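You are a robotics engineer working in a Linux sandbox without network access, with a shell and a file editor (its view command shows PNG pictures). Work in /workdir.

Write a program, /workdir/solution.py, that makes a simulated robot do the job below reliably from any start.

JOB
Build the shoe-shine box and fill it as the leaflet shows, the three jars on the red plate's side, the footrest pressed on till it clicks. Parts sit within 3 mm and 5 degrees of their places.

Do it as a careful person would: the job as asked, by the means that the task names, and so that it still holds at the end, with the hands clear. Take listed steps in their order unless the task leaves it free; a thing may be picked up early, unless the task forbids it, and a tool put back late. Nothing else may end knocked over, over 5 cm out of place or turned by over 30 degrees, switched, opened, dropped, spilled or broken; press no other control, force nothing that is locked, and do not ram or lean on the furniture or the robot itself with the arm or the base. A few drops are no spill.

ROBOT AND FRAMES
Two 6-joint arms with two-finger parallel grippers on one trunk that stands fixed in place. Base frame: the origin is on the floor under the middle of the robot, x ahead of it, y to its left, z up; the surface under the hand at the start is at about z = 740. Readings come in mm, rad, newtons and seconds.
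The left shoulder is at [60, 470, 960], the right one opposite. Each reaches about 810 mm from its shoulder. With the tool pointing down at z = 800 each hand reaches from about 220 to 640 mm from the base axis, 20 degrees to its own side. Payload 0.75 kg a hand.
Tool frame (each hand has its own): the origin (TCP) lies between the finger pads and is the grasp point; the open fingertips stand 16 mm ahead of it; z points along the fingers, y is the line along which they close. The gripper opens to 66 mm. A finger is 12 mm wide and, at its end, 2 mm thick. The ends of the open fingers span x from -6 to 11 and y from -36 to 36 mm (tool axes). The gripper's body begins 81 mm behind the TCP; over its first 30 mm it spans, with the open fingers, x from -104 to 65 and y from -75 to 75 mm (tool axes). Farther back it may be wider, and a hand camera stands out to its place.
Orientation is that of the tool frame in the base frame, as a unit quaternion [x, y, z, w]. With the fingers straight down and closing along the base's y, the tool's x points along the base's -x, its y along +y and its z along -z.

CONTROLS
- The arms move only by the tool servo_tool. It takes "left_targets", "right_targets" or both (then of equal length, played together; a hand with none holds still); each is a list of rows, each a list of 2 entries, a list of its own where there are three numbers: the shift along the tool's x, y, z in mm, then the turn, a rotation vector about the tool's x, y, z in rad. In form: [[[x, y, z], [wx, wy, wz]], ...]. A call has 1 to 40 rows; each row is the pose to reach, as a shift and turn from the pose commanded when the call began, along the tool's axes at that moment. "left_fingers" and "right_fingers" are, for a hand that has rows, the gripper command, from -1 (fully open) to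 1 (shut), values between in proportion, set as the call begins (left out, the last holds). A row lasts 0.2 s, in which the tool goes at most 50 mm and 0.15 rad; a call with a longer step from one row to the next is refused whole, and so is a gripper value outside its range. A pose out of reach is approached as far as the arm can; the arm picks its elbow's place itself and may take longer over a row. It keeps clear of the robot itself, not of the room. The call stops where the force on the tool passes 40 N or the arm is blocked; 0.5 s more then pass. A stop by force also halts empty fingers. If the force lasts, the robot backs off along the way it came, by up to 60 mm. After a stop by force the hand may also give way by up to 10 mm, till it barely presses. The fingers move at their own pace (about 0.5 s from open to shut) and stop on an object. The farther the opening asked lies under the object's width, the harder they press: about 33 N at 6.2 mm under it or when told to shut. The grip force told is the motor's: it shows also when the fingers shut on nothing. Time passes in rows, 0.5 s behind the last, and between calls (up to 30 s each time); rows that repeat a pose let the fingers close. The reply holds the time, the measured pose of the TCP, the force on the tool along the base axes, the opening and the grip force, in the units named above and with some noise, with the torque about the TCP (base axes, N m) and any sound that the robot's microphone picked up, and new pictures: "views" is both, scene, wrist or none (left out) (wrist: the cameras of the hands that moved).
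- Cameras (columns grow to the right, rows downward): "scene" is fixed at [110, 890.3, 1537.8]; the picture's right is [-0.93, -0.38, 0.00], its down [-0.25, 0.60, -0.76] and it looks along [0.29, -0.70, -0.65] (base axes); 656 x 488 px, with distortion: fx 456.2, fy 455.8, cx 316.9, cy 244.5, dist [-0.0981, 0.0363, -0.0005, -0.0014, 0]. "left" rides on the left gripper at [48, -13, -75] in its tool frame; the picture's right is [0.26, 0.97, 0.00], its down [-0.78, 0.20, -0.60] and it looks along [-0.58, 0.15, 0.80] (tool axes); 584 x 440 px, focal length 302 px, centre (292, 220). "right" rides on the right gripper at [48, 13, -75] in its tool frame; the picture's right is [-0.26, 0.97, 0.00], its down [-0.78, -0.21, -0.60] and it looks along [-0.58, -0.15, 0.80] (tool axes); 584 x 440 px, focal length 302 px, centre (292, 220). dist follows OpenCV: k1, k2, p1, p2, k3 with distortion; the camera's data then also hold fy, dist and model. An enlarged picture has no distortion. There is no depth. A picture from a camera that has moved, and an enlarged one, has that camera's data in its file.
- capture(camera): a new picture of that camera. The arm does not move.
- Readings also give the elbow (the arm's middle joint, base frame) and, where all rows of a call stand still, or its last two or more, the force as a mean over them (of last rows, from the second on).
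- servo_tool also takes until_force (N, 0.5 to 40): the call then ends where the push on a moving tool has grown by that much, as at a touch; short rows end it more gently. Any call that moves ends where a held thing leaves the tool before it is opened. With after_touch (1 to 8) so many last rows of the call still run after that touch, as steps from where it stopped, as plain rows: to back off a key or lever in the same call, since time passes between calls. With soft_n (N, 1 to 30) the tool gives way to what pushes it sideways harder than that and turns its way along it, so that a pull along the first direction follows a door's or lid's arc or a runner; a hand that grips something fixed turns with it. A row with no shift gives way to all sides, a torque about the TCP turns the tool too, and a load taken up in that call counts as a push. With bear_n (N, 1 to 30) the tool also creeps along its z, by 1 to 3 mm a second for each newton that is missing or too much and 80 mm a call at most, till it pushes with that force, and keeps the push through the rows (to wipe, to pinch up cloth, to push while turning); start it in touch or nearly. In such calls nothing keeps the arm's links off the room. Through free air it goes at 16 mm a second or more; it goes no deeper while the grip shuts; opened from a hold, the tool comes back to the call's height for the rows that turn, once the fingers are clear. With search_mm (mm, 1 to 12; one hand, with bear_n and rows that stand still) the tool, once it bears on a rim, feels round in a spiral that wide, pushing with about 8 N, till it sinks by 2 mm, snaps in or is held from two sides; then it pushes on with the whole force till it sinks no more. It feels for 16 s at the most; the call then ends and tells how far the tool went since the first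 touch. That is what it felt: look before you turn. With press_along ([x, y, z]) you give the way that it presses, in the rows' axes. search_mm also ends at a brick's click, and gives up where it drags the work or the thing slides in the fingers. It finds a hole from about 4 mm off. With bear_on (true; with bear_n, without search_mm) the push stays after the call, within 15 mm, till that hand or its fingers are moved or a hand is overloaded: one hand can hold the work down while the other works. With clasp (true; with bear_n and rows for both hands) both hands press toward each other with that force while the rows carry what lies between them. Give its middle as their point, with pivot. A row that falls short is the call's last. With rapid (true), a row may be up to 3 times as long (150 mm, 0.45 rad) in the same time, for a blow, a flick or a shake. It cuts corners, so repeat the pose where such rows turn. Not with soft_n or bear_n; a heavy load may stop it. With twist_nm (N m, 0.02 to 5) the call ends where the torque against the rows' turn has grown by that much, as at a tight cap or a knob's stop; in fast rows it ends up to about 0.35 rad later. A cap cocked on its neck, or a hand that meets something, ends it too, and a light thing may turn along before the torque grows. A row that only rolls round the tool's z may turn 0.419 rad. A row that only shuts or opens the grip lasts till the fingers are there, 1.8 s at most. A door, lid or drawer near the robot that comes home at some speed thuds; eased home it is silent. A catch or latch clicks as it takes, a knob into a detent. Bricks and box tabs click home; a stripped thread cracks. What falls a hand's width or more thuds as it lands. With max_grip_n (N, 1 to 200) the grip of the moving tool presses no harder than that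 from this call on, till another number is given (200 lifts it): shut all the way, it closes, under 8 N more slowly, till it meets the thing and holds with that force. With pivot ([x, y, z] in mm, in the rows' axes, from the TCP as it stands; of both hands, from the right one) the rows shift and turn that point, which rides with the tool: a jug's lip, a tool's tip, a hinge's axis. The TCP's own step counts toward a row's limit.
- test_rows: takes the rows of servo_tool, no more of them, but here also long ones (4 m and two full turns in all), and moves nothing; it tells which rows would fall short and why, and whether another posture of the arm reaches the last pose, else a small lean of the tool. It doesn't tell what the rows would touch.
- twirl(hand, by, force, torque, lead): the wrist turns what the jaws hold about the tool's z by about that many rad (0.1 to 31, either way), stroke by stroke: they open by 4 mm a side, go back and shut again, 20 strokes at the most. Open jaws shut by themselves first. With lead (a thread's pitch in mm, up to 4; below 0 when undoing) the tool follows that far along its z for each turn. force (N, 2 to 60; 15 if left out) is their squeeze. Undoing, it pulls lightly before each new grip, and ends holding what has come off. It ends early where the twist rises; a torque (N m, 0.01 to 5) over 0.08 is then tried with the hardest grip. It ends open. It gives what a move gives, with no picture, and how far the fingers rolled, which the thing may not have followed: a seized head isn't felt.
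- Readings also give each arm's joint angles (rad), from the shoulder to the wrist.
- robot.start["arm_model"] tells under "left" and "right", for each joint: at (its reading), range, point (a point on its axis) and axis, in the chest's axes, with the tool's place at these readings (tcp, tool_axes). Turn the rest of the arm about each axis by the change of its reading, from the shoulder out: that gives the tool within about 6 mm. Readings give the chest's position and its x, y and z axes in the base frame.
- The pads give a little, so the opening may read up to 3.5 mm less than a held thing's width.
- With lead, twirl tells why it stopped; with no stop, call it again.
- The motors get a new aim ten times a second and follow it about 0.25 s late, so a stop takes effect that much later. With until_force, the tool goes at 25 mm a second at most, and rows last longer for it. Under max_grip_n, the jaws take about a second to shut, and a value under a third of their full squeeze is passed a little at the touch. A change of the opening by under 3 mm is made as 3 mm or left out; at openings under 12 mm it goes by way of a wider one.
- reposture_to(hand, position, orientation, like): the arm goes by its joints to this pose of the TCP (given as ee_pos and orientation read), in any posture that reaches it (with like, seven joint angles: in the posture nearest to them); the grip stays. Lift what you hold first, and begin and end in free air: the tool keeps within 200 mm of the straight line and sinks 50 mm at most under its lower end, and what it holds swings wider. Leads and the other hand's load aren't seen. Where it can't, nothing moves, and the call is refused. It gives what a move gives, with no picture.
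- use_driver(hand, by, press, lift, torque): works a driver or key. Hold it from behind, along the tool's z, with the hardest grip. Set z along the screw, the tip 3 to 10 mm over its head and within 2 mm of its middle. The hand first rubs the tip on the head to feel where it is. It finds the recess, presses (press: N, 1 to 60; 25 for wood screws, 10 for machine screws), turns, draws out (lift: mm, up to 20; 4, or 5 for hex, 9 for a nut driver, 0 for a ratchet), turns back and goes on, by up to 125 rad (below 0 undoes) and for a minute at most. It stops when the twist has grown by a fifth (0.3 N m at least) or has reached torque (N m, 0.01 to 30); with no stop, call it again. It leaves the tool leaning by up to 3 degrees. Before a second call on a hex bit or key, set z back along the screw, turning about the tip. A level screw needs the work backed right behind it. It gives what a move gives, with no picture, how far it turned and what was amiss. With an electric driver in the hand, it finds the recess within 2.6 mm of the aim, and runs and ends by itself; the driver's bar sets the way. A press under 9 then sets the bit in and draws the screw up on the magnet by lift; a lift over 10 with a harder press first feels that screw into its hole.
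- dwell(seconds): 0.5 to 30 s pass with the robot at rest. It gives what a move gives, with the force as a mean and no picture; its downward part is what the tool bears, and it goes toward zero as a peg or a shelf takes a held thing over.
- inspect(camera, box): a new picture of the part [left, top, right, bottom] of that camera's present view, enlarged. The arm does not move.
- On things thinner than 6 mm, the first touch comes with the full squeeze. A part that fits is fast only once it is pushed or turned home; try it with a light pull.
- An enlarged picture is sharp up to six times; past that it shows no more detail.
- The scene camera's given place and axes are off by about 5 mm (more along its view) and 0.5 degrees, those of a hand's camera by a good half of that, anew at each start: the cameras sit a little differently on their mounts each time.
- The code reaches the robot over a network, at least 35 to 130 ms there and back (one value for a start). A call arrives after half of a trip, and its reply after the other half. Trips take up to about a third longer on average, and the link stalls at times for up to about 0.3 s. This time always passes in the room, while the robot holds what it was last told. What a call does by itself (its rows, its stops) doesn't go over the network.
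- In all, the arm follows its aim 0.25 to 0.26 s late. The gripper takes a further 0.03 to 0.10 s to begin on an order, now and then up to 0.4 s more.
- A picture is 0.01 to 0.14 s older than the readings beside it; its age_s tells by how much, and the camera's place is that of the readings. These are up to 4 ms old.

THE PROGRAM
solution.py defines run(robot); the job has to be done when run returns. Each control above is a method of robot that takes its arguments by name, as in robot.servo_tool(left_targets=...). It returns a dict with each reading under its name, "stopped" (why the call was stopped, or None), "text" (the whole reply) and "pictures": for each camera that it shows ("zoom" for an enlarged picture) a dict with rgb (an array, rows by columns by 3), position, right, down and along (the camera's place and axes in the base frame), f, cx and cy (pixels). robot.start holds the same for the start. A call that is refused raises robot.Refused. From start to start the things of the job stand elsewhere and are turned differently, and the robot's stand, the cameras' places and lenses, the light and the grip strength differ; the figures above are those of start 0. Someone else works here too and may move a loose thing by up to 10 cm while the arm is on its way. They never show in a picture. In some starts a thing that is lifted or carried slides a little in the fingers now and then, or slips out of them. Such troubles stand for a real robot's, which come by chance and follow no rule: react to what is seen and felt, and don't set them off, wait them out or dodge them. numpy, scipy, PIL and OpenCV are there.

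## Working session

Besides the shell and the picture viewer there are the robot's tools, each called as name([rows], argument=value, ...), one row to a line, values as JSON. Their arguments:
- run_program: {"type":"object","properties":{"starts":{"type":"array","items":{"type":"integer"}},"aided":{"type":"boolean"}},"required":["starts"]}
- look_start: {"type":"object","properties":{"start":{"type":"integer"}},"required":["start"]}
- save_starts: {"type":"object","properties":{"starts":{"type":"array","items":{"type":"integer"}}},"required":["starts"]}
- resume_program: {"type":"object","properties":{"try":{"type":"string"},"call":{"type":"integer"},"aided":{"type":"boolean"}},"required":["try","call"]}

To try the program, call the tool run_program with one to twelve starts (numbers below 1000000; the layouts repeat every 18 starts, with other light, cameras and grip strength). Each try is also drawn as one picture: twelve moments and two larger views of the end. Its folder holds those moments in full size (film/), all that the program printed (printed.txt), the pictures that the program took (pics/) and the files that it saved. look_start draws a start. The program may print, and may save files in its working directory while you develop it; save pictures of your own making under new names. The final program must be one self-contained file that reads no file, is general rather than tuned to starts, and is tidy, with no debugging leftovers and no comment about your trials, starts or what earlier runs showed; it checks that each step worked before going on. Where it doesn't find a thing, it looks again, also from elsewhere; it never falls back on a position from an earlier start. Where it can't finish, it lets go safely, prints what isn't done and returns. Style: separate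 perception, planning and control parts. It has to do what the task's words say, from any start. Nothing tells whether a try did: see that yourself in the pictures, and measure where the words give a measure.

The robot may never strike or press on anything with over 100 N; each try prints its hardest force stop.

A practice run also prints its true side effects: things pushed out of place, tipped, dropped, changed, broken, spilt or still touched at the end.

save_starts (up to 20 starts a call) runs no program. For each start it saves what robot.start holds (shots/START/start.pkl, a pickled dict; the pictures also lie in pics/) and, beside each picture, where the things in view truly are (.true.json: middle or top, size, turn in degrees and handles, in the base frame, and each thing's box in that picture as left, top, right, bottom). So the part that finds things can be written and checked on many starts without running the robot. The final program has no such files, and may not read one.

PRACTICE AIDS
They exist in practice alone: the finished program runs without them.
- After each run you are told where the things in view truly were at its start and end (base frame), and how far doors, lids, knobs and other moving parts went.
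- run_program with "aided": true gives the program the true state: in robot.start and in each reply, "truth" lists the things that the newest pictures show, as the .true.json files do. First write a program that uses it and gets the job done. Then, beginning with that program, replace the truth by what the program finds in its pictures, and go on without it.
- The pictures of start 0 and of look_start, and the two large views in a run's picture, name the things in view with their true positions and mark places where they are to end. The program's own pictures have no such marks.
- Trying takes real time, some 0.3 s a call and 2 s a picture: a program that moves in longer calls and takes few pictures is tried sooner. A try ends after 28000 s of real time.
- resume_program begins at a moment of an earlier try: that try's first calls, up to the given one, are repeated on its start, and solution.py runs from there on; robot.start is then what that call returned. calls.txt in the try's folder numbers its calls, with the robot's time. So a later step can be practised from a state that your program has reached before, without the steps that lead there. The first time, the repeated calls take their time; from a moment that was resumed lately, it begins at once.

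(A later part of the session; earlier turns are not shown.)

```bash
cd /workdir; sed -n '/^\[409\]/,/^\[465\]/p' runs/038_start127/see.txt | grep -v "box floor" | cut -c1-150; echo; sed -n '/^\[2[5-8][0-9]\]/p' runs/038_start127/see.txt | grep -v "box floor"| cut -c1-150 | head -40; sed -n '/^\[2[4-9][0-9]\]/p' runs/038_start127/say.txt | cut -c1-170; echo;  sed -n '/^\[7[5-9][0-9]\]/p' runs/036_start86/say.txt | cut -c1-170
```

```text
[409] long panel OK 0.71 n 94 s 0.8 [ 0.2 -0.2 -0.1] [ 0.  -0.3 -0. ] sd [1.1 4.2 2.5] [1.5 1.5 2.5]
[411] long panel OK 0.65 n 95 s 1.4 [-0.   0.1  0.1] [0.1 0.1 0. ] sd [0.2 0.1 0.1] [0.1 0.1 0. ]
[414] corner post OK 0.81 n 93 s 1.0 [-0.1  0.1  0. ] [ 0.  -0.  -0.3] sd [0.2 0.2 0.2] [0.7 0.7 0.7]
[414] corner post OK 0.81 n 70 s 1.0 [-0.   0.1 -0.1] [ 0.4  0.  -0. ] sd [0.2 0.2 0.2] [0.7 0.7 0.7]
[414] long panel OK 0.77 n 94 s 2.0 [-0.  -0.  -0.2] [0.  0.1 0. ] sd [0.2 0.2 0.2] [0.1 0.1 0.1]
[417] corner post OK 0.80 n 77 s 1.7 [-0.1 -0.1  0. ] [-0. -0.  0.] sd [0.1 0.1 0.2] [0.1 0.2 0.2]
[417] corner post OK 0.83 n 62 s 1.0 [-0.  -0.  -0.1] [-0.1  0.1 -0. ] sd [0.2 0.1 0.2] [0.2 0.2 0.2]
[417] long panel OK 0.82 n 120 s 1.5 [-0.1  0.2  0.1] [0.2 0.  0.1] sd [1.  0.3 4. ] [0.2 2.5 0.1]
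[419] corner post OK 0.92 n 81 s 0.9 [ 0.  -0.  -0.1] [-0.  -0.1 -0. ] sd [0.2 0.1 0.2] [0.1 0.2 0.2]
[419] corner post OK 0.76 n 50 s 1.1 [-0.1 -0.   0.2] [-0.1  0.  -0. ] sd [0.2 0.2 0.2] [0.2 0.2 0.1]
[419] long panel OK 0.61/0.62 n 144 s 3.6 [-0.2  0.1 -0.4] [-0.3  0.1  0.1] sd [0.2 0.1 0.2] [0.1 0.1 0.1]
[424] corner post OK 0.88 n 80 s 1.1 [ 0.1 -0.1  0. ] [-0. -0.  0.] sd [0.2 0.1 0.1] [0.1 0.2 0.2]
[424] corner post OK 0.77 n 51 s 0.8 [-0.1 -0.1  0. ] [-0.  0. -0.] sd [0.1 0.2 0.1] [0.2 0.2 0.1]
[424] long panel MOVED 0.59/0.75 n 150 s 2.5 [-1.8 -2.9 -0.1] [-3.2  0.3 -0.1] sd [1.  0.3 4. ] [0.1 2.5 0.1]
[427] corner post OK 0.46/0.82 n 82 s 1.3 [-0.1  0.1 -0. ] [-0.  -0.1 -0. ] sd [0.2 0.1 0.1] [0.1 0.2 0.2]
[427] corner post MOVED 0.32/0.78 n 44 s 1.5 [ 0.   0.2 -0.1] [ 2.5  0.3 -0.3] sd [0.1 0.2 0.1] [0.2 0.1 0.1]
[427] long panel MOVED 0.45/0.74 n 162 s 3.4 [-0.3 -3.7  0.1] [-4.8  0.   0. ] sd [2.5 0.4 4. ] [0.2 2.5 0.2]
[431] corner post MOVED 0.25/0.71 n 42 s 3.4 [-0.1  0.1  0.4] [-2.7  2.4  2.3] sd [0.3 0.1 0.1] [0.1 0.2 0.2]
[431] corner post OK 0.56/0.65 n 40 s 1.3 [-0.2 -0.  -0.1] [0.  0.3 0.2] sd [0.3 0.4 0.3] [0.4 0.3 0.5]
[431] long panel MOVED 0.42/0.68 n 160 s 3.7 [-8.7 -2.8 -4.1] [-4.9  0.7 -0.3] sd [2.3 0.7 4. ] [0.2 2.5 0.4]
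[435] corner post OK 0.51/0.50 n 44 s 1.3 [-0.1 -0.   0. ] [-0.   0.6  0.2] sd [0.4 0.2 0.2] [0.2 0.6 0.8]
[435] corner post NO 0.18/0.30 n 39 s 1.6 [ 0.3 -0.1 -0.1] [-0.7  0.3 -1. ] sd [0.2 0.3 0.3] [0.4 0.3 0.4]
[435] long panel OK 0.63/0.60 n 92 s 4.6 [ 2.9 -0.1  2.1] [-0.  -0.  -0.2] sd [2.5 0.8 3.6] [0.2 2.4 0.6]
[443] corner post MOVED 0.17/0.60 n 62 s 1.8 [-0.1 -0.1 -0.5] [ 4.  -0.6 -1.9] sd [0.5 0.2 0.3] [0.2 0.5 0.6]
[443] corner post NO 0.07/0.17 n 29 s 2.0 [ 0.  -0.2 -0.2] [-0.2 -1.7 -1.5] sd [0.3 0.5 0.3] [0.4 0.3 0.4]
[443] long panel MOVED 0.41/0.68 n 183 s 1.9 [ 1.4 -2.3  1.8] [-2.3 -0.2  0.2] sd [1.8 0.9 3.7] [0.2 2.4 0.6]
[446] long panel NO 0.33/0.32/0.38 n 105 s 2.8 [3.7 1.  1.9] [2.5 0.4 0.5] sd [1.9 0.3 0.7] [0.2 0.2 0.1]
[448] corner post OK 0.81 n 72 s 1.2 [-0.3  0.2  0.1] [ 0.1  0.1 -0.1] sd [0.3 0.3 0.4] [1.6 1.6 1.5]
[448] corner post NO 0.00/0.00 n 51 s 0.1 [ 0. -0.  0.] [-0.   0.2  0.1] sd [0.3 0.3 0.4] [1.6 1.6 1.5]
[448] long panel OK 0.53/0.56 n 132 s 4.0 [ 5.8 -0.1  0.2] [0.1 0.2 0.4] sd [2.6 2.  7.3] [0.3 4.8 1.3]
[451] corner post OK 0.79 n 69 s 1.3 [-0.1  0.1 -0. ] [-0.   0.   0.1] sd [0.3 0.2 0.3] [0.2 0.4 0.4]
[451] corner post NO 0.00/0.00 n 39 s 0.0 [-0.  0. -0.] [-0. -0.  0.] sd [0.3 0.3 0.4] [1.6 1.6 1.5]
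[451] long panel OK 0.50/0.57 n 131 s 1.2 [ 0.1 -0.1  0.2] [ 0.1  0.1 -0.1] sd [0.9 1.1 3.9] [0.3 2.4 0.7]
[453] corner post OK 0.88 n 48 s 0.7 [ 0.1 -0.  -0. ] [ 0.1  0.  -0.1] sd [0.3 0.2 0.3] [0.2 0.3 0.3]
[453] corner post NO 0.05/0.05 n 80 s 1.3 [0.1 0.  0.2] [-2.6 -0.1  1.2] sd [0.3 0.4 0.4] [1.6 1.6 1.5]
[453] long panel NO 0.26/0.26 n 101 s 1.8 [3.1 0.7 0.7] [ 0.  -0.2 -0.3] sd [0.2 0.2 0.2] [0.3 0.1 0.1]
[455] corner post OK 0.60/0.60 n 96 s 0.4 [-0. -0. -0.] [-0.  -0.1  0. ] sd [0.3 0.1 0.2] [0.1 0.2 0.3]
[455] corner post NO 0.02/0.02 n 96 s 1.6 [-0.   0.2  0.4] [-1.5 -0.5  0.7] sd [0.3 0.4 0.4] [1.6 1.6 1.5]
[455] long panel NO 0.21/0.25 n 168 s 3.3 [-7.1  3.  -1.8] [4.4 0.2 0. ] sd [0.3 0.3 0.2] [0.3 0.1 0.1]
[457] corner post OK 0.81 n 53 s 0.5 [-0.   0.  -0.1] [-0. -0. -0.] sd [0.3 0.1 0.2] [0.1 0.2 0.2]
[457] corner post NO 0.04/0.03 n 86 s 1.0 [0.  0.1 0.2] [ 0.2 -0.6  0.9] sd [0.3 0.4 0.4] [1.6 1.6 1.5]
[457] long panel NO 0.35/0.41 n 110 s 2.7 [0.6 3.1 0.2] [ 4.2 -0.1  0.4] sd [0.2 0.2 0.2] [0.3 0.1 0.1]
[459] corner post OK 0.85 n 43 s 0.3 [-0. -0.  0.] [ 0.  0. -0.] sd [0.3 0.1 0.2] [0.1 0.2 0.2]
[459] corner post NO 0.02/0.02 n 65 s 1.5 [ 0.  -0.2 -0.2] [ 2.8 -0.9  1.2] sd [0.3 0.4 0.4] [1.6 1.6 1.5]
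[459] long panel OK 0.52/0.52 n 124 s 0.8 [0.  0.1 0. ] [0.2 0.  0. ] sd [0.2 0.3 0.2] [0.3 0.1 0.1]
[462] corner post OK 0.83 n 44 s 0.7 [-0.1  0.1 -0. ] [ 0. -0. -0.] sd [0.2 0.1 0.1] [0.1 0.2 0.2]
[462] corner post NO 0.02/0.02 n 68 s 0.9 [ 0.1 -0.   0. ] [ 0.8  1.7 -0.8] sd [0.3 0.3 0.4] [1.6 1.6 1.5]
[462] long panel OK 0.53/0.54 n 123 s 1.4 [0.1 0.3 0.1] [ 0.1 -0.  -0. ] sd [0.9 1.1 3.9] [0.2 2.4 0.7]
[470] corner post MOVED 0.55/0.79 n 48 s 2.2 [ 0.2 -0.1  0.2] [-2.8  0.8  0.8] sd [0.2 0.1 0.1] [0.1 0.2 0.2]
[470] corner post NO 0.04/0.04 n 60 s 0.9 [ 0.  -0.1 -0. ] [1.  0.7 1.4] sd [0.3 0.3 0.4] [1.6 1.6 1.5]
[470] long panel OK 0.54/0.60 n 114 s 2.6 [-1.6  1.4 -7.4] [0.  4.5 1. ] sd [1.  1.1 3.9] [0.2 2.4 0.7]
[475] corner post OK 0.74 n 49 s 1.9 [-0.1  0.   0. ] [-0.2  0.5  0. ] sd [0.3 0.2 0.3] [0.3 0.5 0.5]
[475] corner post NO 0.05/0.05 n 59 s 0.6 [ 0.2 -0.   0. ] [-0.7  0.8  0.5] sd [0.3 0.3 0.4] [1.6 1.6 1.5]
[475] long panel OK 0.58/0.58 n 113 s 2.4 [-1.   1.4 -4.6] [0.2 3.4 0.8] sd [1.  1.1 3.9] [0.3 2.4 0.6]
[478] long panel NO 0.43/0.45/0.45 n 90 s 0.8 [-2.6  0.3  0.3] [0.6 0.4 0.3] sd [0.5 0.3 0.4] [0.2 0.1 0.1]
[480] long panel NO 0.36/0.36 n 160 s 0.7 [-0.1 -0.5  0.4] [-0.2  0.1  0.3] sd [1.9 2.2 7.9] [0.4 4.8 1.3]
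[482] long panel OK 0.44/0.74 n 187 s 4.6 [ 0.4  2.8 -0.9] [0.8 0.2 0.9] sd [1.8 2.1 7.8] [0.4 4.8 1.3]
[484] long panel MOVED 0.19/0.45 n 155 s 2.7 [ 1.3  3.  -1.8] [ 3.5 -1.   0.8] sd [0.2 0.3 0.3] [0.3 0.1 0.1]
[486] long panel NO 0.59/0.84 n 207 s 6.7 [-1.1  5.3  2.4] [ 9.8  0.6 -1.2] sd [1.1 0.9 4. ] [0.4 2.5 0.5]
[488] long panel NO 0.41/0.84 n 195 s 6.2 [-1.3  4.8  2.5] [ 9.3  0.6 -1. ] sd [1.1 0.9 4.1] [0.4 2.5 0.5]
[490] long panel NO 0.45/0.36 n 213 s 13.5 [1.6 1.5 1. ] [ 5.4 -0.4 -0.2] sd [1.3 1.1 4.1] [0.4 2.5 0.5]
[492] long panel MOVED 0.25/0.45 n 214 s 5.7 [-1.8  4.4  2. ] [ 8.2  0.8 -1.1] sd [1.1 0.9 4.1] [0.4 2.5 0.5]
[501] long panel OK 0.65 n 109 s 2.7 [-0.1  2.6  0.7] [ 0.5 -0.1 -0.2] sd [1.  1.1 0.7] [1.1 1.  1. ]
[503] long panel OK 0.57/0.56 n 131 s 2.0 [-0.   0.5  0.1] [ 0.1 -0.1  0.1] sd [0.4 0.3 0.5] [0.2 0.3 0.1]
[508] long panel OK 0.54/0.55 n 156 s 2.0 [0.1 0.1 0.2] [-0.1 -0.1  0.1] sd [0.3 0.3 0.3] [0.1 0.2 0.1]
[511] long panel OK 0.62 n 109 s 0.6 [ 0.3 -0.5  0.3] [-0.3 -0.1 -0. ] sd [1.1 1.7 0.7] [1.5 1.5 2.5]
[513] long panel OK 0.66 n 110 s 0.9 [-0.1 -0.  -0. ] [ 0.   0.1 -0. ] sd [0.1 0.1 0.2] [0.1 0.1 0. ]
[515] corner post OK 0.84/0.85 n 58 s 4.0 [ 0.  -0.3 -0. ] [ 2.3 -0.5 -1.1] sd [0.4 0.2 0.3] [0.7 0.8 0.7]
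[515] corner post NO 0.00/0.07 n 81 s 3.5 [-0.3 -0.1 -0.2] [ 0.7 -7.6  0.5] sd [0.3 0.4 0.4] [1.6 1.6 1.5]
[515] long panel OK 0.77 n 79 s 2.7 [-0.2  0.6 -0. ] [ 0.2 -0.   0.1] sd [0.3 0.3 0.4] [0.1 0.1 0.1]
[518] corner post OK 0.91 n 48 s 0.5 [-0.  0. -0.] [ 0.  -0.2 -0.1] sd [0.3 0.1 0.2] [0.2 0.5 0.5]
[518] corner post NO 0.04/0.07 n 75 s 3.4 [-0.2 -0.  -0. ] [-1.  -7.5  0.9] sd [0.3 0.3 0.4] [1.6 1.6 1.5]
[518] long panel OK 0.77 n 93 s 1.4 [-0.5  0.1 -0.2] [ 0.1  0.1 -0.1] sd [1.  0.2 0.4] [0.1 2.5 0.1]
[520] corner post OK 0.87 n 105 s 1.5 [-0.1 -0.1 -0.1] [ 0.1 -0.2  0.4] sd [0.4 0.2 0.2] [0.2 0.4 0.4]
[520] corner post NO 0.13/0.11 n 57 s 1.3 [-0.1 -0.   0.3] [-1.3 -0.4 -0.7] sd [0.3 0.4 0.4] [1.6 1.6 1.5]
[520] long panel OK 0.79 n 174 s 1.6 [ 0.2 -0.   0.1] [-0.   0.  -0.1] sd [0.3 0.2 0.2] [0.1 0.1 0.1]
[527] corner post OK 0.88 n 96 s 2.0 [ 0.  -0.2  0.1] [ 0.  -0.1  0.3] sd [0.3 0.1 0.1] [0.1 0.3 0.3]
[527] corner post NO 0.11/0.09 n 54 s 1.0 [-0.1 -0.1  0. ] [-0.3 -1.4 -0.3] sd [0.3 0.3 0.4] [1.6 1.6 1.5]
[527] long panel OK 0.80 n 171 s 1.1 [-0.2 -0.1  0.1] [-0.1 -0.   0. ] sd [1.  0.2 0.4] [0.1 2.5 0.1]
[531] corner post OK 0.79 n 87 s 2.7 [-0.1  0.1  0. ] [ 0.  -0.1  0.2] sd [0.3 0.1 0.1] [0.1 0.3 0.2]
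[531] corner post NO 0.06/0.07 n 55 s 0.8 [ 0.  -0.  -0.1] [0.8 1.4 0.5] sd [0.3 0.3 0.4] [1.6 1.6 1.5]
[531] long panel OK 0.81 n 165 s 1.3 [-0.1 -0.2  0.1] [ 0.   0.1 -0.1] sd [1.  0.2 0.4] [0.2 2.5 0.1]
[533] corner post OK 0.89 n 85 s 1.2 [ 0.  -0.1  0. ] [ 0.  -0.   0.2] sd [0.3 0.1 0.1] [0.1 0.2 0.2]
[533] corner post NO 0.04/0.03 n 53 s 1.4 [-0.1 -0.1  0.1] [ 1.6 -1.3  0.3] sd [0.3 0.3 0.4] [1.6 1.6 1.5]
[533] long panel OK 0.72 n 161 s 1.8 [ 0.1 -0.2 -0.6] [-0.  0.  0.] sd [1.  0.2 0.4] [0.2 2.5 0.1]
[536] corner post OK 0.86 n 80 s 0.9 [-0.  0. -0.] [ 0. -0.  0.] sd [0.2 0.1 0.1] [0.1 0.2 0.2]
[536] corner post NO 0.03/0.03 n 60 s 0.5 [-0.   0.   0.1] [ 0.2 -1.1  0. ] sd [0.3 0.3 0.4] [1.6 1.6 1.5]
[536] long panel OK 0.65 n 151 s 1.7 [-0.4  0.2 -0. ] [0.1 0.  0. ] sd [1.  0.2 0.4] [0.2 2.5 0.1]
[538] corner post OK 0.87 n 80 s 0.7 [-0.  0. -0.] [ 0. -0. -0.] sd [0.2 0.1 0.1] [0.1 0.2 0.2]
[538] corner post NO 0.04/0.04 n 70 s 0.8 [ 0.   0.1 -0.1] [-0.3 -0.8 -1.3] sd [0.3 0.3 0.4] [1.6 1.6 1.5]
[538] long panel OK 0.64 n 137 s 1.2 [ 0.1 -0.1 -0.1] [ 0.   0.1 -0.1] sd [1.  0.2 0.4] [0.2 2.5 0.1]
[542] corner post OK 0.80 n 98 s 1.1 [-0.1  0.  -0.1] [-0. -0. -0.] sd [0.2 0.1 0.1] [0.1 0.2 0.2]
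[542] corner post NO 0.04/0.04 n 71 s 0.4 [-0.   0.   0.1] [-0.  -0.5 -0.2] sd [0.3 0.3 0.4] [1.6 1.6 1.5]
[542] long panel OK 0.70 n 167 s 0.1 [-0.  -0.1 -0.1] [ 0. -0. -0.] sd [1.  1.  0.7] [1.6 1.1 1.1]
[545] long panel OK 0.75 n 103 s 1.0 [0.3 0.  0.3] [-0.  -0.  -0.1] sd [0.7 0.4 0.6] [0.1 0.1 0.1]
[547] long panel OK 0.69 n 111 s 1.0 [ 0.1 -0.2  0.1] [-0. -0. -0.] sd [0.4 0.3 0.4] [0.1 0.1 0.1]
[550] long panel OK 0.67 n 124 s 0.8 [0.1 0.1 0.2] [ 0. -0.  0.] sd [0.4 0.2 0.3] [0.1 0.1 0.1]
[554] long panel OK 0.73 n 86 s 1.5 [ 0.6 -0.2  0.1] [-0.6 -0.5 -0.5] sd [1.1 4.8 2.9] [1.5 1.5 2.5]
[556] long panel OK 0.80 n 86 s 2.0 [ 0.   0.2 -0. ] [ 0.1 -0.   0.1] sd [0.2 0.2 0.1] [0.2 0.1 0.1]
[558] long panel OK 0.79/0.77 n 126 s 4.1 [-1.1 -0.6  0.1] [0.2 0.2 0.1] sd [0.6 0.8 1. ] [0.1 0.1 0.1]
[560] long panel OK 0.85 n 123 s 1.6 [0.1 0.5 0. ] [0.  0.  0.1] sd [0.5 0.6 0.8] [0.1 0.1 0.1]
[562] long panel OK 0.88 n 209 s 2.6 [ 0.1 -0.2 -0.1] [0.2 0.1 0.2] sd [1.  0.4 4.7] [0.2 2.5 0.1]
[572] long panel OK 0.70 n 93 s 1.7 [0.8 0.7 0.4] [ 0.4 -0.8  0.3] sd [0.8 0.9 0.6] [1. 1. 1.]
[574] long panel OK 0.67 n 107 s 2.0 [-0.3 -0.1  0.6] [0.2 0.3 0.1] sd [0.3 0.4 0.5] [0.2 0.3 0.1]
[578] long panel OK 0.68 n 126 s 2.2 [-0.2  0.1 -0.2] [ 0.1 -0.  -0.1] sd [0.3 0.3 0.3] [0.2 0.2 0.1]
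[581] long panel OK 0.79 n 102 s 0.4 [ 0.   0.6 -0.1] [ 0.1  0.  -0. ] sd [1.1 1.7 0.7] [1.5 1.5 2.5]
[583] long panel OK 0.75 n 101 s 1.1 [-0.1  0.   0.2] [ 0.1  0.1 -0. ] sd [0.2 0.1 0.2] [0.2 0.1 0. ]
[585] long panel OK 0.80 n 146 s 2.0 [ 0.1 -0.1  0.7] [-0.2  0.   0.1] sd [0.6 0.7 1. ] [0.2 0.1 0.1]
[587] long panel OK 0.78 n 141 s 0.8 [0.1 0.4 0.1] [ 0.  0. -0.] sd [0.5 0.6 0.8] [0.1 0.1 0.1]
[589] long panel OK 0.79 n 143 s 1.4 [-0.3  0.  -0.2] [0.1 0.1 0.1] sd [1.  0.4 0.4] [0.2 2.5 0.1]
[599] long panel OK 0.64 n 64 s 0.7 [ 0.3 -0.1  0.2] [-0.3 -0.4 -0.2] sd [0.9 0.9 0.6] [1. 1. 1.]
[601] long panel OK 0.64 n 80 s 1.4 [ 0.  -0.1  0.2] [ 0.2 -0.   0.1] sd [0.4 0.4 0.6] [0.3 0.5 0.1]
[604] long panel OK 0.68 n 100 s 1.6 [-0.  -0.2  0.1] [0.1 0.2 0. ] sd [0.3 0.3 0.5] [0.2 0.3 0.1]
[607] long panel OK 0.72 n 90 s 0.7 [-0.2  0.4 -0.5] [ 0.4 -0.2  0.4] sd [1.1 3.4 2.1] [1.6 1.5 2.4]
[609] long panel MOVED 0.32/0.63/0.63 n 91 s 0.8 [ 0.2 -0.2 -5.8] [-0.1 -2.8  0.3] sd [0.3 0.2 0.8] [0.2 0.4 0.1]
[611] corner post OK 0.71 n 62 s 1.2 [ 0.  -0.2  0.1] [-0.5  0.   0.3] sd [0.2 0.2 0.3] [0.8 0.8 0.8]
[611] corner post OK 0.75 n 89 s 0.9 [-0.  -0.1  0.1] [-0.2  0.  -0.1] sd [0.2 0.2 0.2] [0.7 0.7 0.7]
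[611] long panel MOVED 0.61/0.64 n 178 s 0.8 [ 2.2  0.1 -0.9] [-0.2 -2.8 -0.2] sd [0.4 0.2 1. ] [0.2 0.5 0.1]
[614] corner post OK 0.70 n 64 s 0.9 [-0.  0.  0.] [-0.  0. -0.] sd [0.1 0.1 0.3] [0.2 0.2 0.3]
[614] corner post OK 0.77 n 84 s 0.5 [ 0.  0. -0.] [-0.  -0.   0.1] sd [0.1 0.1 0.2] [0.2 0.2 0.4]
[614] long panel OK 0.65 n 177 s 1.1 [-0.2 -0.  -0.5] [-0.  -0.2 -0. ] sd [1.1 0.3 3.1] [0.2 2.5 0.1]
[616] corner post OK 0.74 n 71 s 1.3 [-0.1 -0.   0.1] [ 0.1  0.  -0.1] sd [0.2 0.1 0.3] [0.1 0.1 0.2]
[616] corner post OK 0.88 n 73 s 0.6 [ 0.1 -0.  -0. ] [-0.  -0.  -0.1] sd [0.1 0.2 0.2] [0.2 0.1 0.3]
[616] long panel OK 0.62/0.64 n 158 s 2.3 [ 0.1  0.1 -0.1] [ 0.1  0.2 -0.1] sd [0.2 0.1 0.2] [0.1 0.1 0. ]
[622] corner post OK 0.64 n 72 s 3.5 [ 0.2  0.1 -0.1] [-0.   0.   0.1] sd [0.2 0.1 0.1] [0.1 0.1 0.1]
[622] corner post OK 0.91 n 70 s 1.2 [-0.   0.1  0.1] [-0.   0.  -0.1] sd [0.1 0.2 0.1] [0.1 0.1 0.3]
[622] long panel NO 0.41/0.44 n 161 s 0.6 [ 2.2  0.1 -3.7] [ 0.2 -3.3  0.2] sd [1.1 0.3 3.1] [0.1 2.5 0.1]
[624] corner post MOVED 0.63/0.73 n 125 s 3.1 [-0.2 -0.6  0. ] [-2.1 -0.   0.5] sd [0.1 0.1 0.1] [0.1 0.1 0.1]
[624] corner post OK 0.74 n 127 s 2.3 [-0.1 -0.1  0. ] [0.2 0.1 0.1] sd [0.1 0.1 0.1] [0.1 0.1 0.2]
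[624] long panel OK 0.80 n 151 s 2.9 [ 1.9 -0.6 -5.4] [-0.1 -4.2  0.2] sd [1.1 0.3 3.1] [0.1 2.5 0.1]
[629] corner post OK 0.75/0.78 n 120 s 3.8 [-0.3 -0.2 -0.1] [ 0. -0.  0.] sd [0.1 0.2 0.2] [0.2 0.2 0.3]
[629] corner post OK 0.72 n 122 s 1.4 [-0.1 -0.  -0.1] [-0.1 -0.   0. ] sd [0.1 0.1 0.1] [0.1 0.1 0.2]
[629] long panel OK 0.80 n 145 s 0.9 [ 0.2 -0.1 -0.1] [ 0.1 -0.  -0. ] sd [1.1 0.3 3.1] [0.2 2.5 0.2]
[632] corner post OK 0.62 n 116 s 3.5 [-0.  -0.1 -0.1] [ 0.3 -0.1 -0.2] sd [0.1 0.2 0.1] [0.2 0.1 0.2]
[632] corner post OK 0.76 n 111 s 1.8 [ 0.  -0.1 -0. ] [-0.1  0.   0. ] sd [0.1 0.1 0.1] [0.1 0.1 0.2]
[632] long panel OK 0.80 n 150 s 0.9 [-0.  -0.1 -0.1] [-0.2 -0.   0. ] sd [1.1 0.3 3.1] [0.2 2.5 0.2]
[634] corner post OK 0.67 n 112 s 3.0 [-0.  -0.1 -0.1] [ 0.2  0.  -0. ] sd [0.1 0.2 0.1] [0.1 0.1 0.2]
[634] corner post OK 0.76 n 102 s 1.1 [-0.1 -0.  -0. ] [-0.  0. -0.] sd [0.1 0.1 0.1] [0.1 0.1 0.2]
[634] long panel OK 0.73 n 152 s 2.0 [-0.  -0.4 -0.3] [-0.3  0.   0.1] sd [1.1 0.3 3.1] [0.2 2.5 0.2]
[637] corner post OK 0.65 n 115 s 2.8 [-0.  -0.1 -0.1] [ 0.2 -0.  -0. ] sd [0.1 0.2 0.1] [0.1 0.1 0.2]
[637] corner post OK 0.70 n 86 s 1.4 [-0.1  0.   0. ] [-0.  0. -0.] sd [0.1 0.1 0.1] [0.1 0.1 0.1]
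[637] long panel OK 0.79 n 154 s 1.2 [ 0.1 -0.2  0.1] [-0.2 -0.1  0. ] sd [1.1 0.3 3.1] [0.2 2.5 0.2]
[641] corner post OK 0.68 n 112 s 2.9 [-0.  -0.1 -0. ] [ 0.2  0.  -0. ] sd [0.1 0.1 0.1] [0.1 0.1 0.2]
[641] corner post OK 0.71 n 113 s 0.8 [-0. -0. -0.] [-0.  0.  0.] sd [0.1 0.1 0.1] [0.1 0.1 0.1]
[641] long panel OK 0.81 n 166 s 0.4 [-0.2 -0.  -0.2] [-0.2  0.1 -0.1] sd [1.  1.  0.7] [1.6 1.1 1.1]
[644] short panel OK 0.74 n 74 s 0.8 [ 0.3 -0.1  0.1] [-0.1 -0.1 -0.1] sd [0.6 0.5 0.4] [0.2 0.1 0.1]
< truncated lines 147-490 >
...] [0.1 0.  0. ]
[1289] handle board OK 0.64 n 164 s 2.0 [-0.1 -0.   0.1] [ 0.1 -0.  -0.1] sd [0.2 0.2 0.2] [0.1 0.1 0.1]
[1289] handle board OK 0.71 n 184 s 1.6 [ 0.1 -0.2 -0. ] [-0.1 -0.  -0. ] sd [0.1 0.1 0.1] [0.1 0.1 0.1]
[1289] handle board OK 0.84 n 167 s 0.9 [ 0. -0.  0.] [-0. -0. -0.] sd [0.1 0.1 0.2] [0.1 0.1 0. ]
[1289] handle board OK 0.80 n 116 s 0.5 [ 0. -0.  0.] [-0. -0.  0.] sd [0.2 0.1 0.1] [0. 0. 0.]
[1289] divider OK 0.83 n 59 s 2.5 [-0.6  0.1 -0. ] [-0.  -0.1  0. ] sd [0.2 0.3 0.2] [0.5 0.1 0.2]
[1289] divider OK 0.70 n 50 s 1.2 [-0.1  0.   0. ] [-0. -0.  0.] sd [0.2 0.2 0.2] [0.3 0.1 0.1]
[1289] divider OK 0.87 n 43 s 1.5 [-0.1  0.1 -0. ] [-0. -0. -0.] sd [0.1 0.2 0.2] [0.2 0.1 0.1]
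[1289] divider OK 0.79 n 42 s 0.8 [-0.1 -0.1 -0.1] [-0.1 -0.  -0. ] sd [0.1 0.1 0.2] [0.2 0.1 0.1]
[1289] divider OK 0.79 n 56 s 2.2 [-0.5 -0.1  0. ] [-0.4 -0.   0.1] sd [0.3 0.3 0.2] [0.5 0.1 0.2]
[1289] divider OK 0.67 n 44 s 0.9 [-0.1 -0.   0. ] [-0.1 -0.  -0. ] sd [0.2 0.2 0.2] [0.2 0.1 0.1]
[1289] divider OK 0.78 n 45 s 1.8 [-0.2 -0.1 -0. ] [-0. -0.  0.] sd [0.2 0.2 0.2] [0.2 0.1 0.1]
[1289] divider OK 0.89 n 38 s 1.2 [-0.1  0.  -0. ] [ 0. -0.  0.] sd [0.1 0.1 0.2] [0.2 0.1 0.1]
[1289] rail OK 0.79 n 80 s 1.5 [ 0.  -0.1 -0. ] [ 0.  -0.   0.1] sd [0.1 0.1 0.1] [0.3 0.  0. ]
[1289] rail OK 0.76 n 68 s 1.0 [ 0. -0. -0.] [ 0.  0. -0.] sd [0.1 0.1 0.2] [0.3 0.  0. ]
[1289] rail OK 0.79 n 57 s 0.5 [-0. -0.  0.] [-0. -0.  0.] sd [0.1 0.1 0.2] [0.2 0.  0. ]
[1289] rail OK 0.77 n 51 s 0.3 [-0. -0.  0.] [ 0.  0. -0.] sd [0.1 0.1 0.2] [0.2 0.  0. ]
[1289] rail OK 0.73 n 50 s 0.8 [ 0.1  0.2 -0. ] [-0.1 -0.   0.1] sd [0.3 0.4 0.2] [0.4 0.1 0.3]
[1289] rail OK 0.74 n 45 s 0.7 [ 0.   0.  -0.1] [-0. -0. -0.] sd [0.2 0.2 0.2] [0.4 0.1 0.1]
[1289] rail OK 0.72 n 45 s 0.5 [-0.1  0.  -0. ] [-0.1  0.   0. ] sd [0.2 0.2 0.2] [0.3 0.1 0.1]
[1289] rail OK 0.87 n 39 s 0.5 [-0.  -0.  -0.1] [-0.1 -0.  -0. ] sd [0.1 0.2 0.2] [0.3 0.1 0.1]
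[1289] bottle OK 0.51/0.50 n 54 s 0.6 [0.3 0.  0. ] [ 0. -0. -0.] sd [0.6 0.3 0.2] [0.1 0.1 7. ]
[1289] bottle OK 0.67 n 24 s 0.6 [ 0.1 -0.   0. ] [ 0. -0. -0.] sd [0.2 0.2 0.2] [0.1 0.1 7. ]
[1289] bottle OK 0.71 n 31 s 0.5 [ 0.   0.1 -0. ] [-0. -0. -0.] sd [0.2 0.2 0.2] [0.1 0.1 7. ]
[1289] bottle OK 0.70 n 14 s 0.4 [0. 0. 0.] [ 0. -0. -0.] sd [0.2 0.2 0.2] [0.1 0.1 7. ]
[1289] brush OK 0.82 n 32 s 2.3 [ 1.2 -0.1  0. ] [-0.  0.  0.] sd [0.5 0.3 0.2] [0.1 0.1 8.3]
[1289] brush OK 0.90 n 29 s 0.5 [ 0.   0.1 -0. ] [ 0.  0. -0.] sd [0.2 0.2 0.2] [0.1 0.1 8.3]
[1289] brush OK 0.82 n 28 s 1.4 [0.2 0.1 0.1] [-0.  0. -0.] sd [0.2 0.1 0.2] [0.1 0.1 8.3]
[1289] brush OK 0.83 n 17 s 0.4 [0. 0. 0.] [0. 0. 0.] sd [0.2 0.1 0.2] [0.1 0.1 8.3]
[1289] brown jar OK 0.71 n 40 s 1.2 [ 0.4 -0.2  0. ] [ 0.  0. -0.] sd [0.3 0.3 0.2] [0.1 0.1 7.6]
[1289] brown jar OK 0.67 n 41 s 1.3 [-0.1 -0.1 -0. ] [ 0. -0. -0.] sd [0.2 0.1 0.2] [0.1 0.1 7.6]
[1289] brown jar OK 0.71 n 40 s 0.3 [-0.  0.  0.] [ 0. -0. -0.] sd [0.1 0.1 0.2] [0.1 0.1 7.6]
[1289] brown jar OK 0.76 n 33 s 0.6 [-0.1  0.1 -0. ] [ 0.  0. -0.] sd [0.1 0.1 0.2] [0.1 0.1 7.6]
[1289] black jar OK 0.67 n 34 s 0.8 [ 0.2  0.4 -0. ] [-0.  0. -0.] sd [0.5 0.5 0.2] [0.1 0.1 8.2]
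[1289] black jar OK 0.43/0.46 n 36 s 0.4 [-0.  -0.1 -0. ] [-0.  0.  0.] sd [0.3 0.3 0.2] [0.1 0.1 8.2]
[1289] black jar NO 0.35/0.45 n 23 s 0.5 [-1.3  1.   0. ] [ 0. -0.  0.] sd [0.2 0.2 0.2] [0.1 0.1 8.2]
[1289] black jar OK 0.60/0.60 n 24 s 0.3 [ 0. -0. -0.] [ 0. -0.  0.] sd [0.2 0.2 0.2] [0.1 0.1 8.2]
[1289] corner post OK 0.49/0.46 n 30 s 0.3 [-0.  0.  0.] [-0. -0.  0.] sd [0.2 0.1 0.1] [0.1 0.1 0.1]
[1289] white jar OK 0.69 n 38 s 0.3 [ 0.1 -0.1  0. ] [0. 0. 0.] sd [0.3 0.3 0.2] [0.1 0.1 7.8]
[1289] white jar OK 0.76 n 43 s 0.7 [ 0.1 -0.1  0. ] [ 0.  0. -0.] sd [0.2 0.2 0.2] [0.1 0.1 7.8]
[1289] white jar OK 0.70 n 47 s 0.3 [ 0. -0.  0.] [-0.  0. -0.] sd [0.2 0.2 0.2] [0.1 0.1 7.8]
[1289] white jar OK 0.73 n 35 s 0.3 [-0. -0. -0.] [ 0. -0. -0.] sd [0.2 0.1 0.2] [0.1 0.1 7.8]
[1289] can OK 0.66 n 51 s 0.7 [-0.3  0.1 -0. ] [-0. -0.  0.] sd [0.5 0.5 0.2] [0.1 0.1 5.3]
[1289] can OK 0.75 n 52 s 0.5 [ 0.1 -0.  -0. ] [-0. -0. -0.] sd [0.2 0.2 0.2] [0.1 0.1 5.3]
[1289] can OK 0.75 n 55 s 1.0 [ 0.  -0.  -0.1] [-0.  0. -0.] sd [0.2 0.2 0.2] [0.1 0.1 5.3]
[1289] can OK 0.61/0.62 n 39 s 0.2 [ 0. -0.  0.] [ 0.  0. -0.] sd [0.2 0.1 0.2] [0.1 0.1 5.3]
[1291] footrest OK 0.79 n 184 s 2.1 [-0.2 -0.6  0.4] [-0.1  0.1 -0. ] sd [0.4 0.7 0.4] [0.1 0.1 0.1]
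[1293] footrest OK 0.82 n 212 s 2.6 [ 0.  -0.4  0.4] [-0.   0.   0.1] sd [0.2 0.4 0.2] [0.1 0.1 0.1]
[1296] footrest OK 0.78 n 233 s 1.8 [-0.2 -0.3  0.3] [-0.   0.1  0. ] sd [0.2 0.3 0.2] [0.1 0.1 0.1]
[1299] footrest OK 0.77 n 227 s 0.8 [-0.3  0.8  0.1] [0.  0.1 0.3] sd [0.8 1.8 1.1] [2.1 1.5 2.1]
[1301] footrest OK 0.79 n 227 s 1.0 [ 0.1 -0.1 -0.2] [-0.1 -0.1  0. ] sd [0.1 0.1 0.2] [0.3 0.1 0. ]
[1303] handle board OK 0.67 n 170 s 1.0 [-0. -0.  0.] [-0.2 -0.1 -0.1] sd [0.3 0.3 0.2] [0.5 0.1 0.1]
[1303] footrest OK 0.58/0.61 n 249 s 3.8 [ 0.1  0.5 -0.2] [-0.1 -0.   0. ] sd [0.1 0.1 0.2] [0.2 0.1 0. ]
[1306] handle board OK 0.68 n 102 s 1.2 [ 0.1 -0.   0. ] [ 0. -0. -0.] sd [0.1 0.1 0.2] [0.1 0.1 0.1]
[1306] footrest OK 0.65 n 253 s 1.2 [-0.1  0.2  0. ] [ 0.   0.3 -0. ] sd [0.6 0.2 1. ] [0.2 2.5 0.1]
[1308] handle board OK 0.59/0.61 n 156 s 1.3 [ 0.1 -0.  -0.1] [-0. -0. -0.] sd [0.1 0.2 0.2] [0.1 0.1 0.1]
[1308] footrest OK 0.66 n 115 s 2.2 [-0.1 -0.2  0.3] [-0.1  0.   0. ] sd [0.1 0.2 0.2] [0.1 0.1 0.1]
[1316] handle board OK 0.52/0.55 n 121 s 1.5 [ 0.1 -0.1 -0. ] [-0. -0. -0.] sd [0.1 0.1 0.1] [0.1 0.  0.1]
[1316] footrest OK 0.53/0.60 n 87 s 1.3 [-0.1 -0.2 -0.1] [-0.2 -0.   0. ] sd [0.6 0.3 1.1] [0.2 2.5 0.1]
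[1320] handle board OK 0.54/0.59 n 113 s 1.4 [ 0.1 -0.1  0. ] [-0. -0. -0.] sd [0.1 0.1 0.1] [0.1 0.  0. ]
[1320] footrest OK 0.62/0.54 n 86 s 1.4 [-0.1 -1.2  0.2] [-0.3  0.3 -0.8] sd [1.  1.  0.7] [1.8 1.1 1.1]
[1323] footrest OK 0.68 n 267 s 1.2 [0.3 0.5 0.1] [0.3 0.1 0.1] sd [0.3 0.7 0.3] [0.6 0.3 0.5]
[1349] long panel OK 0.80 n 88 s 2.5 [-0.   0.2  0. ] [0.1 0.  0. ] sd [0.1 0.1 0.1] [0.1 0.  0. ]
[1349] long panel OK 0.64 n 100 s 1.6 [ 0.   0.  -0.1] [-0.   0.   0.1] sd [0.1 0.1 0.2] [0.1 0.  0. ]
[1349] long panel OK 0.70 n 67 s 0.8 [-0.   0.1 -0.1] [ 0. -0. -0.] sd [0.1 0.1 0.2] [0.1 0.  0. ]
[1349] long panel OK 0.69 n 76 s 0.6 [ 0.  0. -0.] [0. 0. 0.] sd [0.1 0.1 0.1] [0.1 0.  0. ]
[1349] long panel OK 0.56/0.60 n 84 s 1.0 [ 0.   0.1 -0. ] [ 0.1  0.  -0. ] sd [0.1 0.1 0.1] [0.1 0.  0. ]
[1349] long panel OK 0.77 n 55 s 0.2 [ 0.  0. -0.] [ 0.  0. -0.] sd [0.1 0.1 0.2] [0.1 0.  0. ]
[1349] long panel OK 0.76 n 49 s 0.5 [ 0.   0.  -0.1] [-0. -0. -0.] sd [0.1 0.1 0.2] [0.1 0.  0. ]
[1349] short panel OK 0.87 n 14 s 0.3 [ 0. -0.  0.] [-0. -0.  0.] sd [0.1 0.1 0.1] [0.1 0.1 0. ]
[1349] handle board OK 0.53/0.54 n 98 s 0.9 [0. 0. 0.] [0. 0. 0.] sd [0.1 0.1 0.1] [0.1 0.  0. ]
[1349] handle board OK 0.70 n 61 s 0.7 [ 0.  -0.1  0. ] [-0.  0. -0.] sd [0.1 0.1 0.1] [0.1 0.  0. ]
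[1349] handle board OK 0.65 n 34 s 0.6 [ 0. -0. -0.] [ 0. -0.  0.] sd [0.1 0.1 0.2] [0.1 0.  0. ]
[1349] handle board OK 0.66 n 37 s 0.9 [ 0. -0.  0.] [-0. -0. -0.] sd [0.1 0.1 0.2] [0.1 0.  0. ]
[1349] divider OK 0.86 n 32 s 1.1 [0. 0. 0.] [-0.1  0.   0. ] sd [0.1 0.1 0.2] [0.2 0.1 0.1]
[1349] divider OK 0.84 n 37 s 0.7 [-0. -0.  0.] [ 0. -0. -0.] sd [0.1 0.1 0.2] [0.2 0.1 0.1]
[1349] divider OK 0.90 n 24 s 0.7 [ 0. -0.  0.] [ 0. -0. -0.] sd [0.1 0.1 0.2] [0.1 0.1 0. ]
[1349] divider OK 0.84 n 45 s 1.6 [-0.   0.   0.1] [-0.  0. -0.] sd [0.1 0.1 0.1] [0.1 0.1 0. ]
[1349] divider OK 0.71 n 35 s 0.5 [-0.  0. -0.] [-0.  0.  0.] sd [0.1 0.1 0.2] [0.2 0.1 0.1]
[1349] divider OK 0.81 n 43 s 0.8 [-0.1 -0.1  0. ] [-0.1 -0.  -0. ] sd [0.1 0.1 0.2] [0.2 0.1 0.1]
[1349] divider OK 0.83 n 37 s 0.5 [ 0.  -0.   0.1] [ 0. -0. -0.] sd [0.1 0.1 0.2] [0.1 0.1 0.1]
[1349] divider OK 0.90 n 36 s 0.9 [-0.   0.1  0. ] [ 0.  0. -0.] sd [0.1 0.1 0.1] [0.1 0.1 0. ]
[1349] footrest OK 0.70 n 188 s 3.2 [ 0.1  0.  -0.3] [0.2 0.  0. ] sd [0.1 0.1 0.1] [0.2 0.1 0.1]
[1349] footrest OK 0.74 n 204 s 2.4 [0.  0.1 0. ] [ 0. -0.  0.] sd [0.1 0.1 0.1] [0.1 0.1 0. ]
[1349] footrest OK 0.67/0.71 n 199 s 4.2 [-0.1  0.2 -0.3] [-0. -0. -0.] sd [0.1 0.1 0.1] [0.1 0.  0. ]
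[1349] footrest OK 0.65 n 165 s 2.3 [-0.1 -0.  -0. ] [-0. -0. -0.] sd [0.1 0.1 0.2] [0.1 0.  0. ]
[1349] rail OK 0.82 n 83 s 2.9 [-0.   0.2  0.1] [-0.  0. -0.] sd [0.1 0.1 0.1] [0.2 0.  0. ]
[1349] rail OK 0.81 n 58 s 1.6 [-0.1 -0.1  0.1] [0. 0. 0.] sd [0.1 0.1 0.1] [0.2 0.  0. ]
[1349] rail OK 0.79 n 67 s 0.6 [ 0. -0.  0.] [ 0. -0.  0.] sd [0.1 0.1 0.1] [0.2 0.  0. ]
[1349] rail OK 0.85 n 49 s 1.7 [-0.  -0.   0.1] [ 0. -0. -0.] sd [0.1 0.1 0.1] [0.2 0.  0. ]
[1349] rail OK 0.88 n 45 s 0.8 [-0.  -0.1  0. ] [ 0.  -0.  -0.1] sd [0.1 0.1 0.2] [0.3 0.1 0.1]
[1349] rail OK 0.86 n 42 s 0.2 [-0.  0.  0.] [ 0. -0. -0.] sd [0.1 0.1 0.2] [0.3 0.1 0.1]
[1349] rail OK 0.76 n 29 s 0.3 [-0. -0. -0.] [-0. -0.  0.] sd [0.1 0.1 0.1] [0.3 0.1 0.1]
[1349] bottle OK 0.62 n 29 s 0.9 [-0.1 -0.  -0. ] [-0. -0.  0.] sd [0.2 0.1 0.2] [0.1 0.1 7. ]
[1349] bottle OK 0.63 n 25 s 0.7 [0.1 0.  0.1] [-0.  0. -0.] sd [0.2 0.1 0.2] [0.1 0.1 7. ]
[1349] brush OK 0.76 n 34 s 0.9 [ 0.1 -0.   0.1] [-0.  0. -0.] sd [0.1 0.1 0.1] [0.1 0.1 8.3]
[1349] brush OK 0.83 n 31 s 0.5 [-0.  -0.   0.1] [ 0.  0. -0.] sd [0.1 0.1 0.2] [0.1 0.1 8.3]
[1349] brush OK 0.59/0.67 n 25 s 0.6 [ 0.  -0.   0.1] [-0.  0. -0.] sd [0.1 0.1 0.2] [0.1 0.1 8.3]
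[1349] brown jar OK 0.78 n 44 s 0.8 [-0.   0.   0.1] [ 0.  0. -0.] sd [0.1 0.1 0.1] [0.1 0.1 7.6]
[1349] brown jar OK 0.60/0.61 n 38 s 0.2 [ 0.  0. -0.] [ 0. -0.  0.] sd [0.1 0.1 0.2] [0.1 0.1 7.6]
[1349] brown jar OK 0.62/0.59 n 42 s 0.2 [ 0.  0. -0.] [0. 0. 0.] sd [0.1 0.1 0.2] [0.1 0.1 7.6]
[1349] brown jar OK 0.77 n 38 s 0.2 [ 0. -0. -0.] [0. 0. 0.] sd [0.1 0.1 0.2] [0.1 0.1 7.6]
[1349] black jar OK 0.71 n 32 s 0.7 [-0.1 -0.1 -0. ] [-0.  0.  0.] sd [0.2 0.2 0.2] [0.1 0.1 8.2]
[1349] black jar OK 0.66 n 35 s 0.1 [-0. -0.  0.] [-0.  0.  0.] sd [0.2 0.2 0.2] [0.1 0.1 8.2]
[1349] black jar OK 0.49/0.54 n 20 s 0.4 [-0. -0.  0.] [ 0. -0.  0.] sd [0.2 0.2 0.1] [0.1 0.1 8.2]
[1349] black jar OK 0.60/0.61 n 29 s 0.5 [-0.   0.1 -0. ] [ 0.  0. -0.] sd [0.2 0.2 0.2] [0.1 0.1 8.2]
[1349] corner post OK 0.70 n 42 s 1.2 [0.  0.1 0. ] [ 0.   0.  -0.1] sd [0.1 0.1 0.1] [0.1 0.1 0.1]
[1349] corner post NO 0.47/0.50 n 33 s 0.4 [0.2 0.3 0.1] [-0.6 -0.2 -0.2] sd [0.1 0.1 0.1] [0.1 0.1 0.1]
[1349] corner post NO 0.30/0.30 n 30 s 1.1 [-0.  -0.1 -0. ] [-1.5  0.1 -0.7] sd [0.3 0.3 0.4] [1.6 1.6 1.5]
[1349] white jar OK 0.80 n 46 s 0.3 [-0. -0.  0.] [-0.  0. -0.] sd [0.1 0.1 0.1] [0.1 0.1 7.8]
[1349] white jar OK 0.87 n 29 s 0.7 [-0.  -0.1  0. ] [-0.  0. -0.] sd [0.1 0.1 0.1] [0.1 0.1 7.8]
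[1349] white jar OK 0.58/0.55 n 22 s 0.2 [ 0. -0.  0.] [ 0.  0. -0.] sd [0.1 0.1 0.2] [0.1 0.1 7.8]
[1349] white jar OK 0.83 n 30 s 0.2 [-0. -0. -0.] [-0. -0. -0.] sd [0.1 0.1 0.2] [0.1 0.1 7.8]
[1349] corner post OK 0.68 n 31 s 1.1 [ 0.  -0.1  0.1] [-0.1  0.   0.1] sd [0.1 0.1 0.1] [0.1 0.1 0.2]
[1349] can OK 0.63 n 50 s 0.5 [ 0. -0.  0.] [ 0.  0. -0.] sd [0.1 0.1 0.1] [0.1 0.1 5.3]
[1349] can OK 0.74 n 51 s 0.4 [-0. -0.  0.] [ 0. -0.  0.] sd [0.1 0.1 0.2] [0.1 0.1 5.3]
[1349] can OK 0.70 n 43 s 0.5 [-0.  -0.  -0.1] [-0.  0. -0.] sd [0.1 0.1 0.1] [0.1 0.1 5.3]
[1349] can NO 0.45 n 8 s 0.2 [ 0. -0. -0.] [-0. -0. -0.] sd [0.1 0.1 0.2] [0.1 0.1 5.3]

[250] corner post MOVED 0.40/0.94 n 77 s 1.2 [-2.   0.1  0.7] [-0.2 -0.3  0.5] sd [0.3 0.3 0.5] [0.2 0.2 0.2]
[254] corner post NO 0.13/0.29/0.36 n 33 s 1.4 [-11.5  26.5  -3.1] [28.  11.3  3.3] sd [2.3 1.9 0.8] [1.6 1.8 2.3]
[256] corner post NO 0.25/0.28/0.37 n 38 s 3.3 [  5.6  -6.8 -26.5] [-6.7 -1.4  7.3] sd [3.  4.8 1. ] [4.9 2.6 2.3]
[258] corner post NO 0.12/0.14 n 194 s 1.4 [ 0.5 -0.5  2.4] [-4.6 -1.5 -1.6] sd [3.5 6.6 1.3] [6.7 3.3 2.3]
[260] corner post NO 0.23/0.32 n 183 s 1.3 [ 1.9 -0.1  2.1] [-4.  -2.9 -1. ] sd [3.5 6.6 1.3] [6.7 3.3 2.3]
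[262] corner post NO 0.17/0.19 n 197 s 1.6 [ 3.4 -1.9  1.8] [-4.9 -3.7  2.4] sd [3.5 6.6 1.3] [6.7 3.3 2.3]
[264] corner post NO 0.22/0.17 n 174 s 3.3 [-0.9 -5.4 -2.1] [-4.4 -1.8  3.5] sd [3.5 6.6 1.3] [6.7 3.3 2.3]
[265] corner post NO 0.27/0.26 n 41 s 1.9 [-2.7 10.9  0.5] [11.1  3.1 -0.3] sd [3.5 6.6 1.2] [6.7 3.3 2.3]
[268] corner post NO 0.25/0.31/0.38 n 42 s 2.2 [-5.3 17.7 -7.9] [16.5  2.8 -0.8] sd [3.5 6.6 1.2] [6.7 3.3 2.3]
[270] corner post NO 0.15/0.21 n 204 s 2.1 [ 3.   2.5 -0.1] [-3.8 -3.4 -2.4] sd [4.  7.9 1.4] [8.2 3.8 2.3]
[272] corner post NO 0.10/0.13 n 177 s 1.2 [-0.9 -2.3 -0.3] [-4.7 -1.4  0.9] sd [4.  7.9 1.4] [8.2 3.8 2.3]
[275] corner post NO 0.16/0.15 n 198 s 2.4 [ 5.1 -2.5 -0.7] [-5.1 -3.4  1.4] sd [4.  7.9 1.4] [8.2 3.8 2.3]
[277] corner post NO 0.19/0.21 n 188 s 2.5 [-1.8 -6.7 -3. ] [-6.  -0.1  4.8] sd [4.  7.9 1.4] [8.2 3.8 2.3]
[278] corner post NO 0.25/0.24 n 38 s 1.6 [-3.3  2.6  1.2] [ 3.3  3.2 -0.6] sd [4.  7.9 1.3] [8.2 3.8 2.3]
[281] corner post NO 0.27/0.32/0.38 n 41 s 2.4 [ 5.7 -2.8  7.5] [-5.8 -4.   0.1] sd [4.  7.9 1.3] [8.2 3.8 2.3]
[283] corner post NO 0.13/0.20 n 204 s 2.4 [1.8 2.6 1. ] [-3.1 -5.4 -3.2] sd [4.4 9.1 1.5] [9.4 4.2 2.4]
[285] corner post NO 0.15/0.14 n 186 s 3.6 [-1.2 -1.2 -1.4] [-3.9 -2.8 -3.6] sd [4.4 9.1 1.5] [9.4 4.2 2.4]
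[288] corner post NO 0.18/0.18 n 203 s 2.5 [ 5.6 -2.5  1.8] [-5.  -3.8  1.2] sd [4.4 9.1 1.6] [9.4 4.2 2.4]
[254] place
[265] SETBACK the corner post cannot be made out in the hand
[266] place
[278] SETBACK the corner post cannot be made out in the hand
[279] place
[291] SETBACK the corner post cannot be made out in the hand

[758]    hover 6 [-0.2  2.1 -2.2 -0.3  1.2 -2.9] aside [-1.3  0.  -1.3  0. ] lean [-0.7  0.2  0.8 -0.1]
[759]    at [-2.   0.9 49.5 -2.3  0.2 40.8]
[760] divider [-1.9  1.  49.4 -2.1  0.4 41. ] [ 1.8 -3.   3.2] hand [  14.3   -0.2   47.9 -173.8    0.2  -46.5]
[764]    hover 3 [-1.6 -0.6 -0.2 -1.7 -0.7 -0.8] aside [0.9 0.  0.9 0. ] lean [-0.7  0.2  0.8 -0.1]
[766]    at [ 1.7 -2.6 40.4  1.6 -3.6 34.4]
[767] divider [-0.2 -2.4 45.5 -1.7 -2.4 24.5] [  6.4 -11.8   9.7] hand [  10.8   -0.6   48.6 -170.9    0.7  -55.1]
[771]    hover 3 [-1.2 -0.6 -0.8 -1.2 -0.9 -1.5] aside [0.9 0.  0.9 0. ] lean [-0.7  0.2  0.8 -0.1]
[774]    at [ 0.1  0.2 37.2 -0.1 -0.7 29.3]
[775] divider [-0.8  0.3 39.8 -1.8 -1.6 23.1] [ 0.8 -1.7  2.8] hand [   8.7   -0.4   49.5 -169.1    0.1  -60.2]
[776]    at [-1.4 -0.2 18.9 -1.4 -1.4 18. ]
[777] divider [-4.3 -0.4 19.  -4.3 -1.5 18.5] [ 1.  -1.3  3.7] hand [   8.8   -0.5   49.3 -169.1   -0.1  -59.9]
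[780]    at [-3.2 -2.1  9.6 -3.2 -3.9  9.4]
[781] divider [-6.5 -1.2  9.9 -6.5 -3.5  9.4] [-6.7  6.9  8.3] hand [   8.9   -0.6   49.3 -168.8   -0.3  -60. ]
[784]    at [-6.  -3.1  2.8 -6.1 -5.7  2.2]
[785] divider [-6.3 -0.4  0.1 -6.6 -4.2  8. ] [-9.9  8.1 11.3] hand [  10.7   -0.6   48.9 -170.2   -0.3  -55. ]
[791] left True 8.6 mm 4.0 deg
[791] SETBACK the divider does not sit right
[791] pick divider right [-20.     0.    33.     0.     2.62  -0.  ]
```

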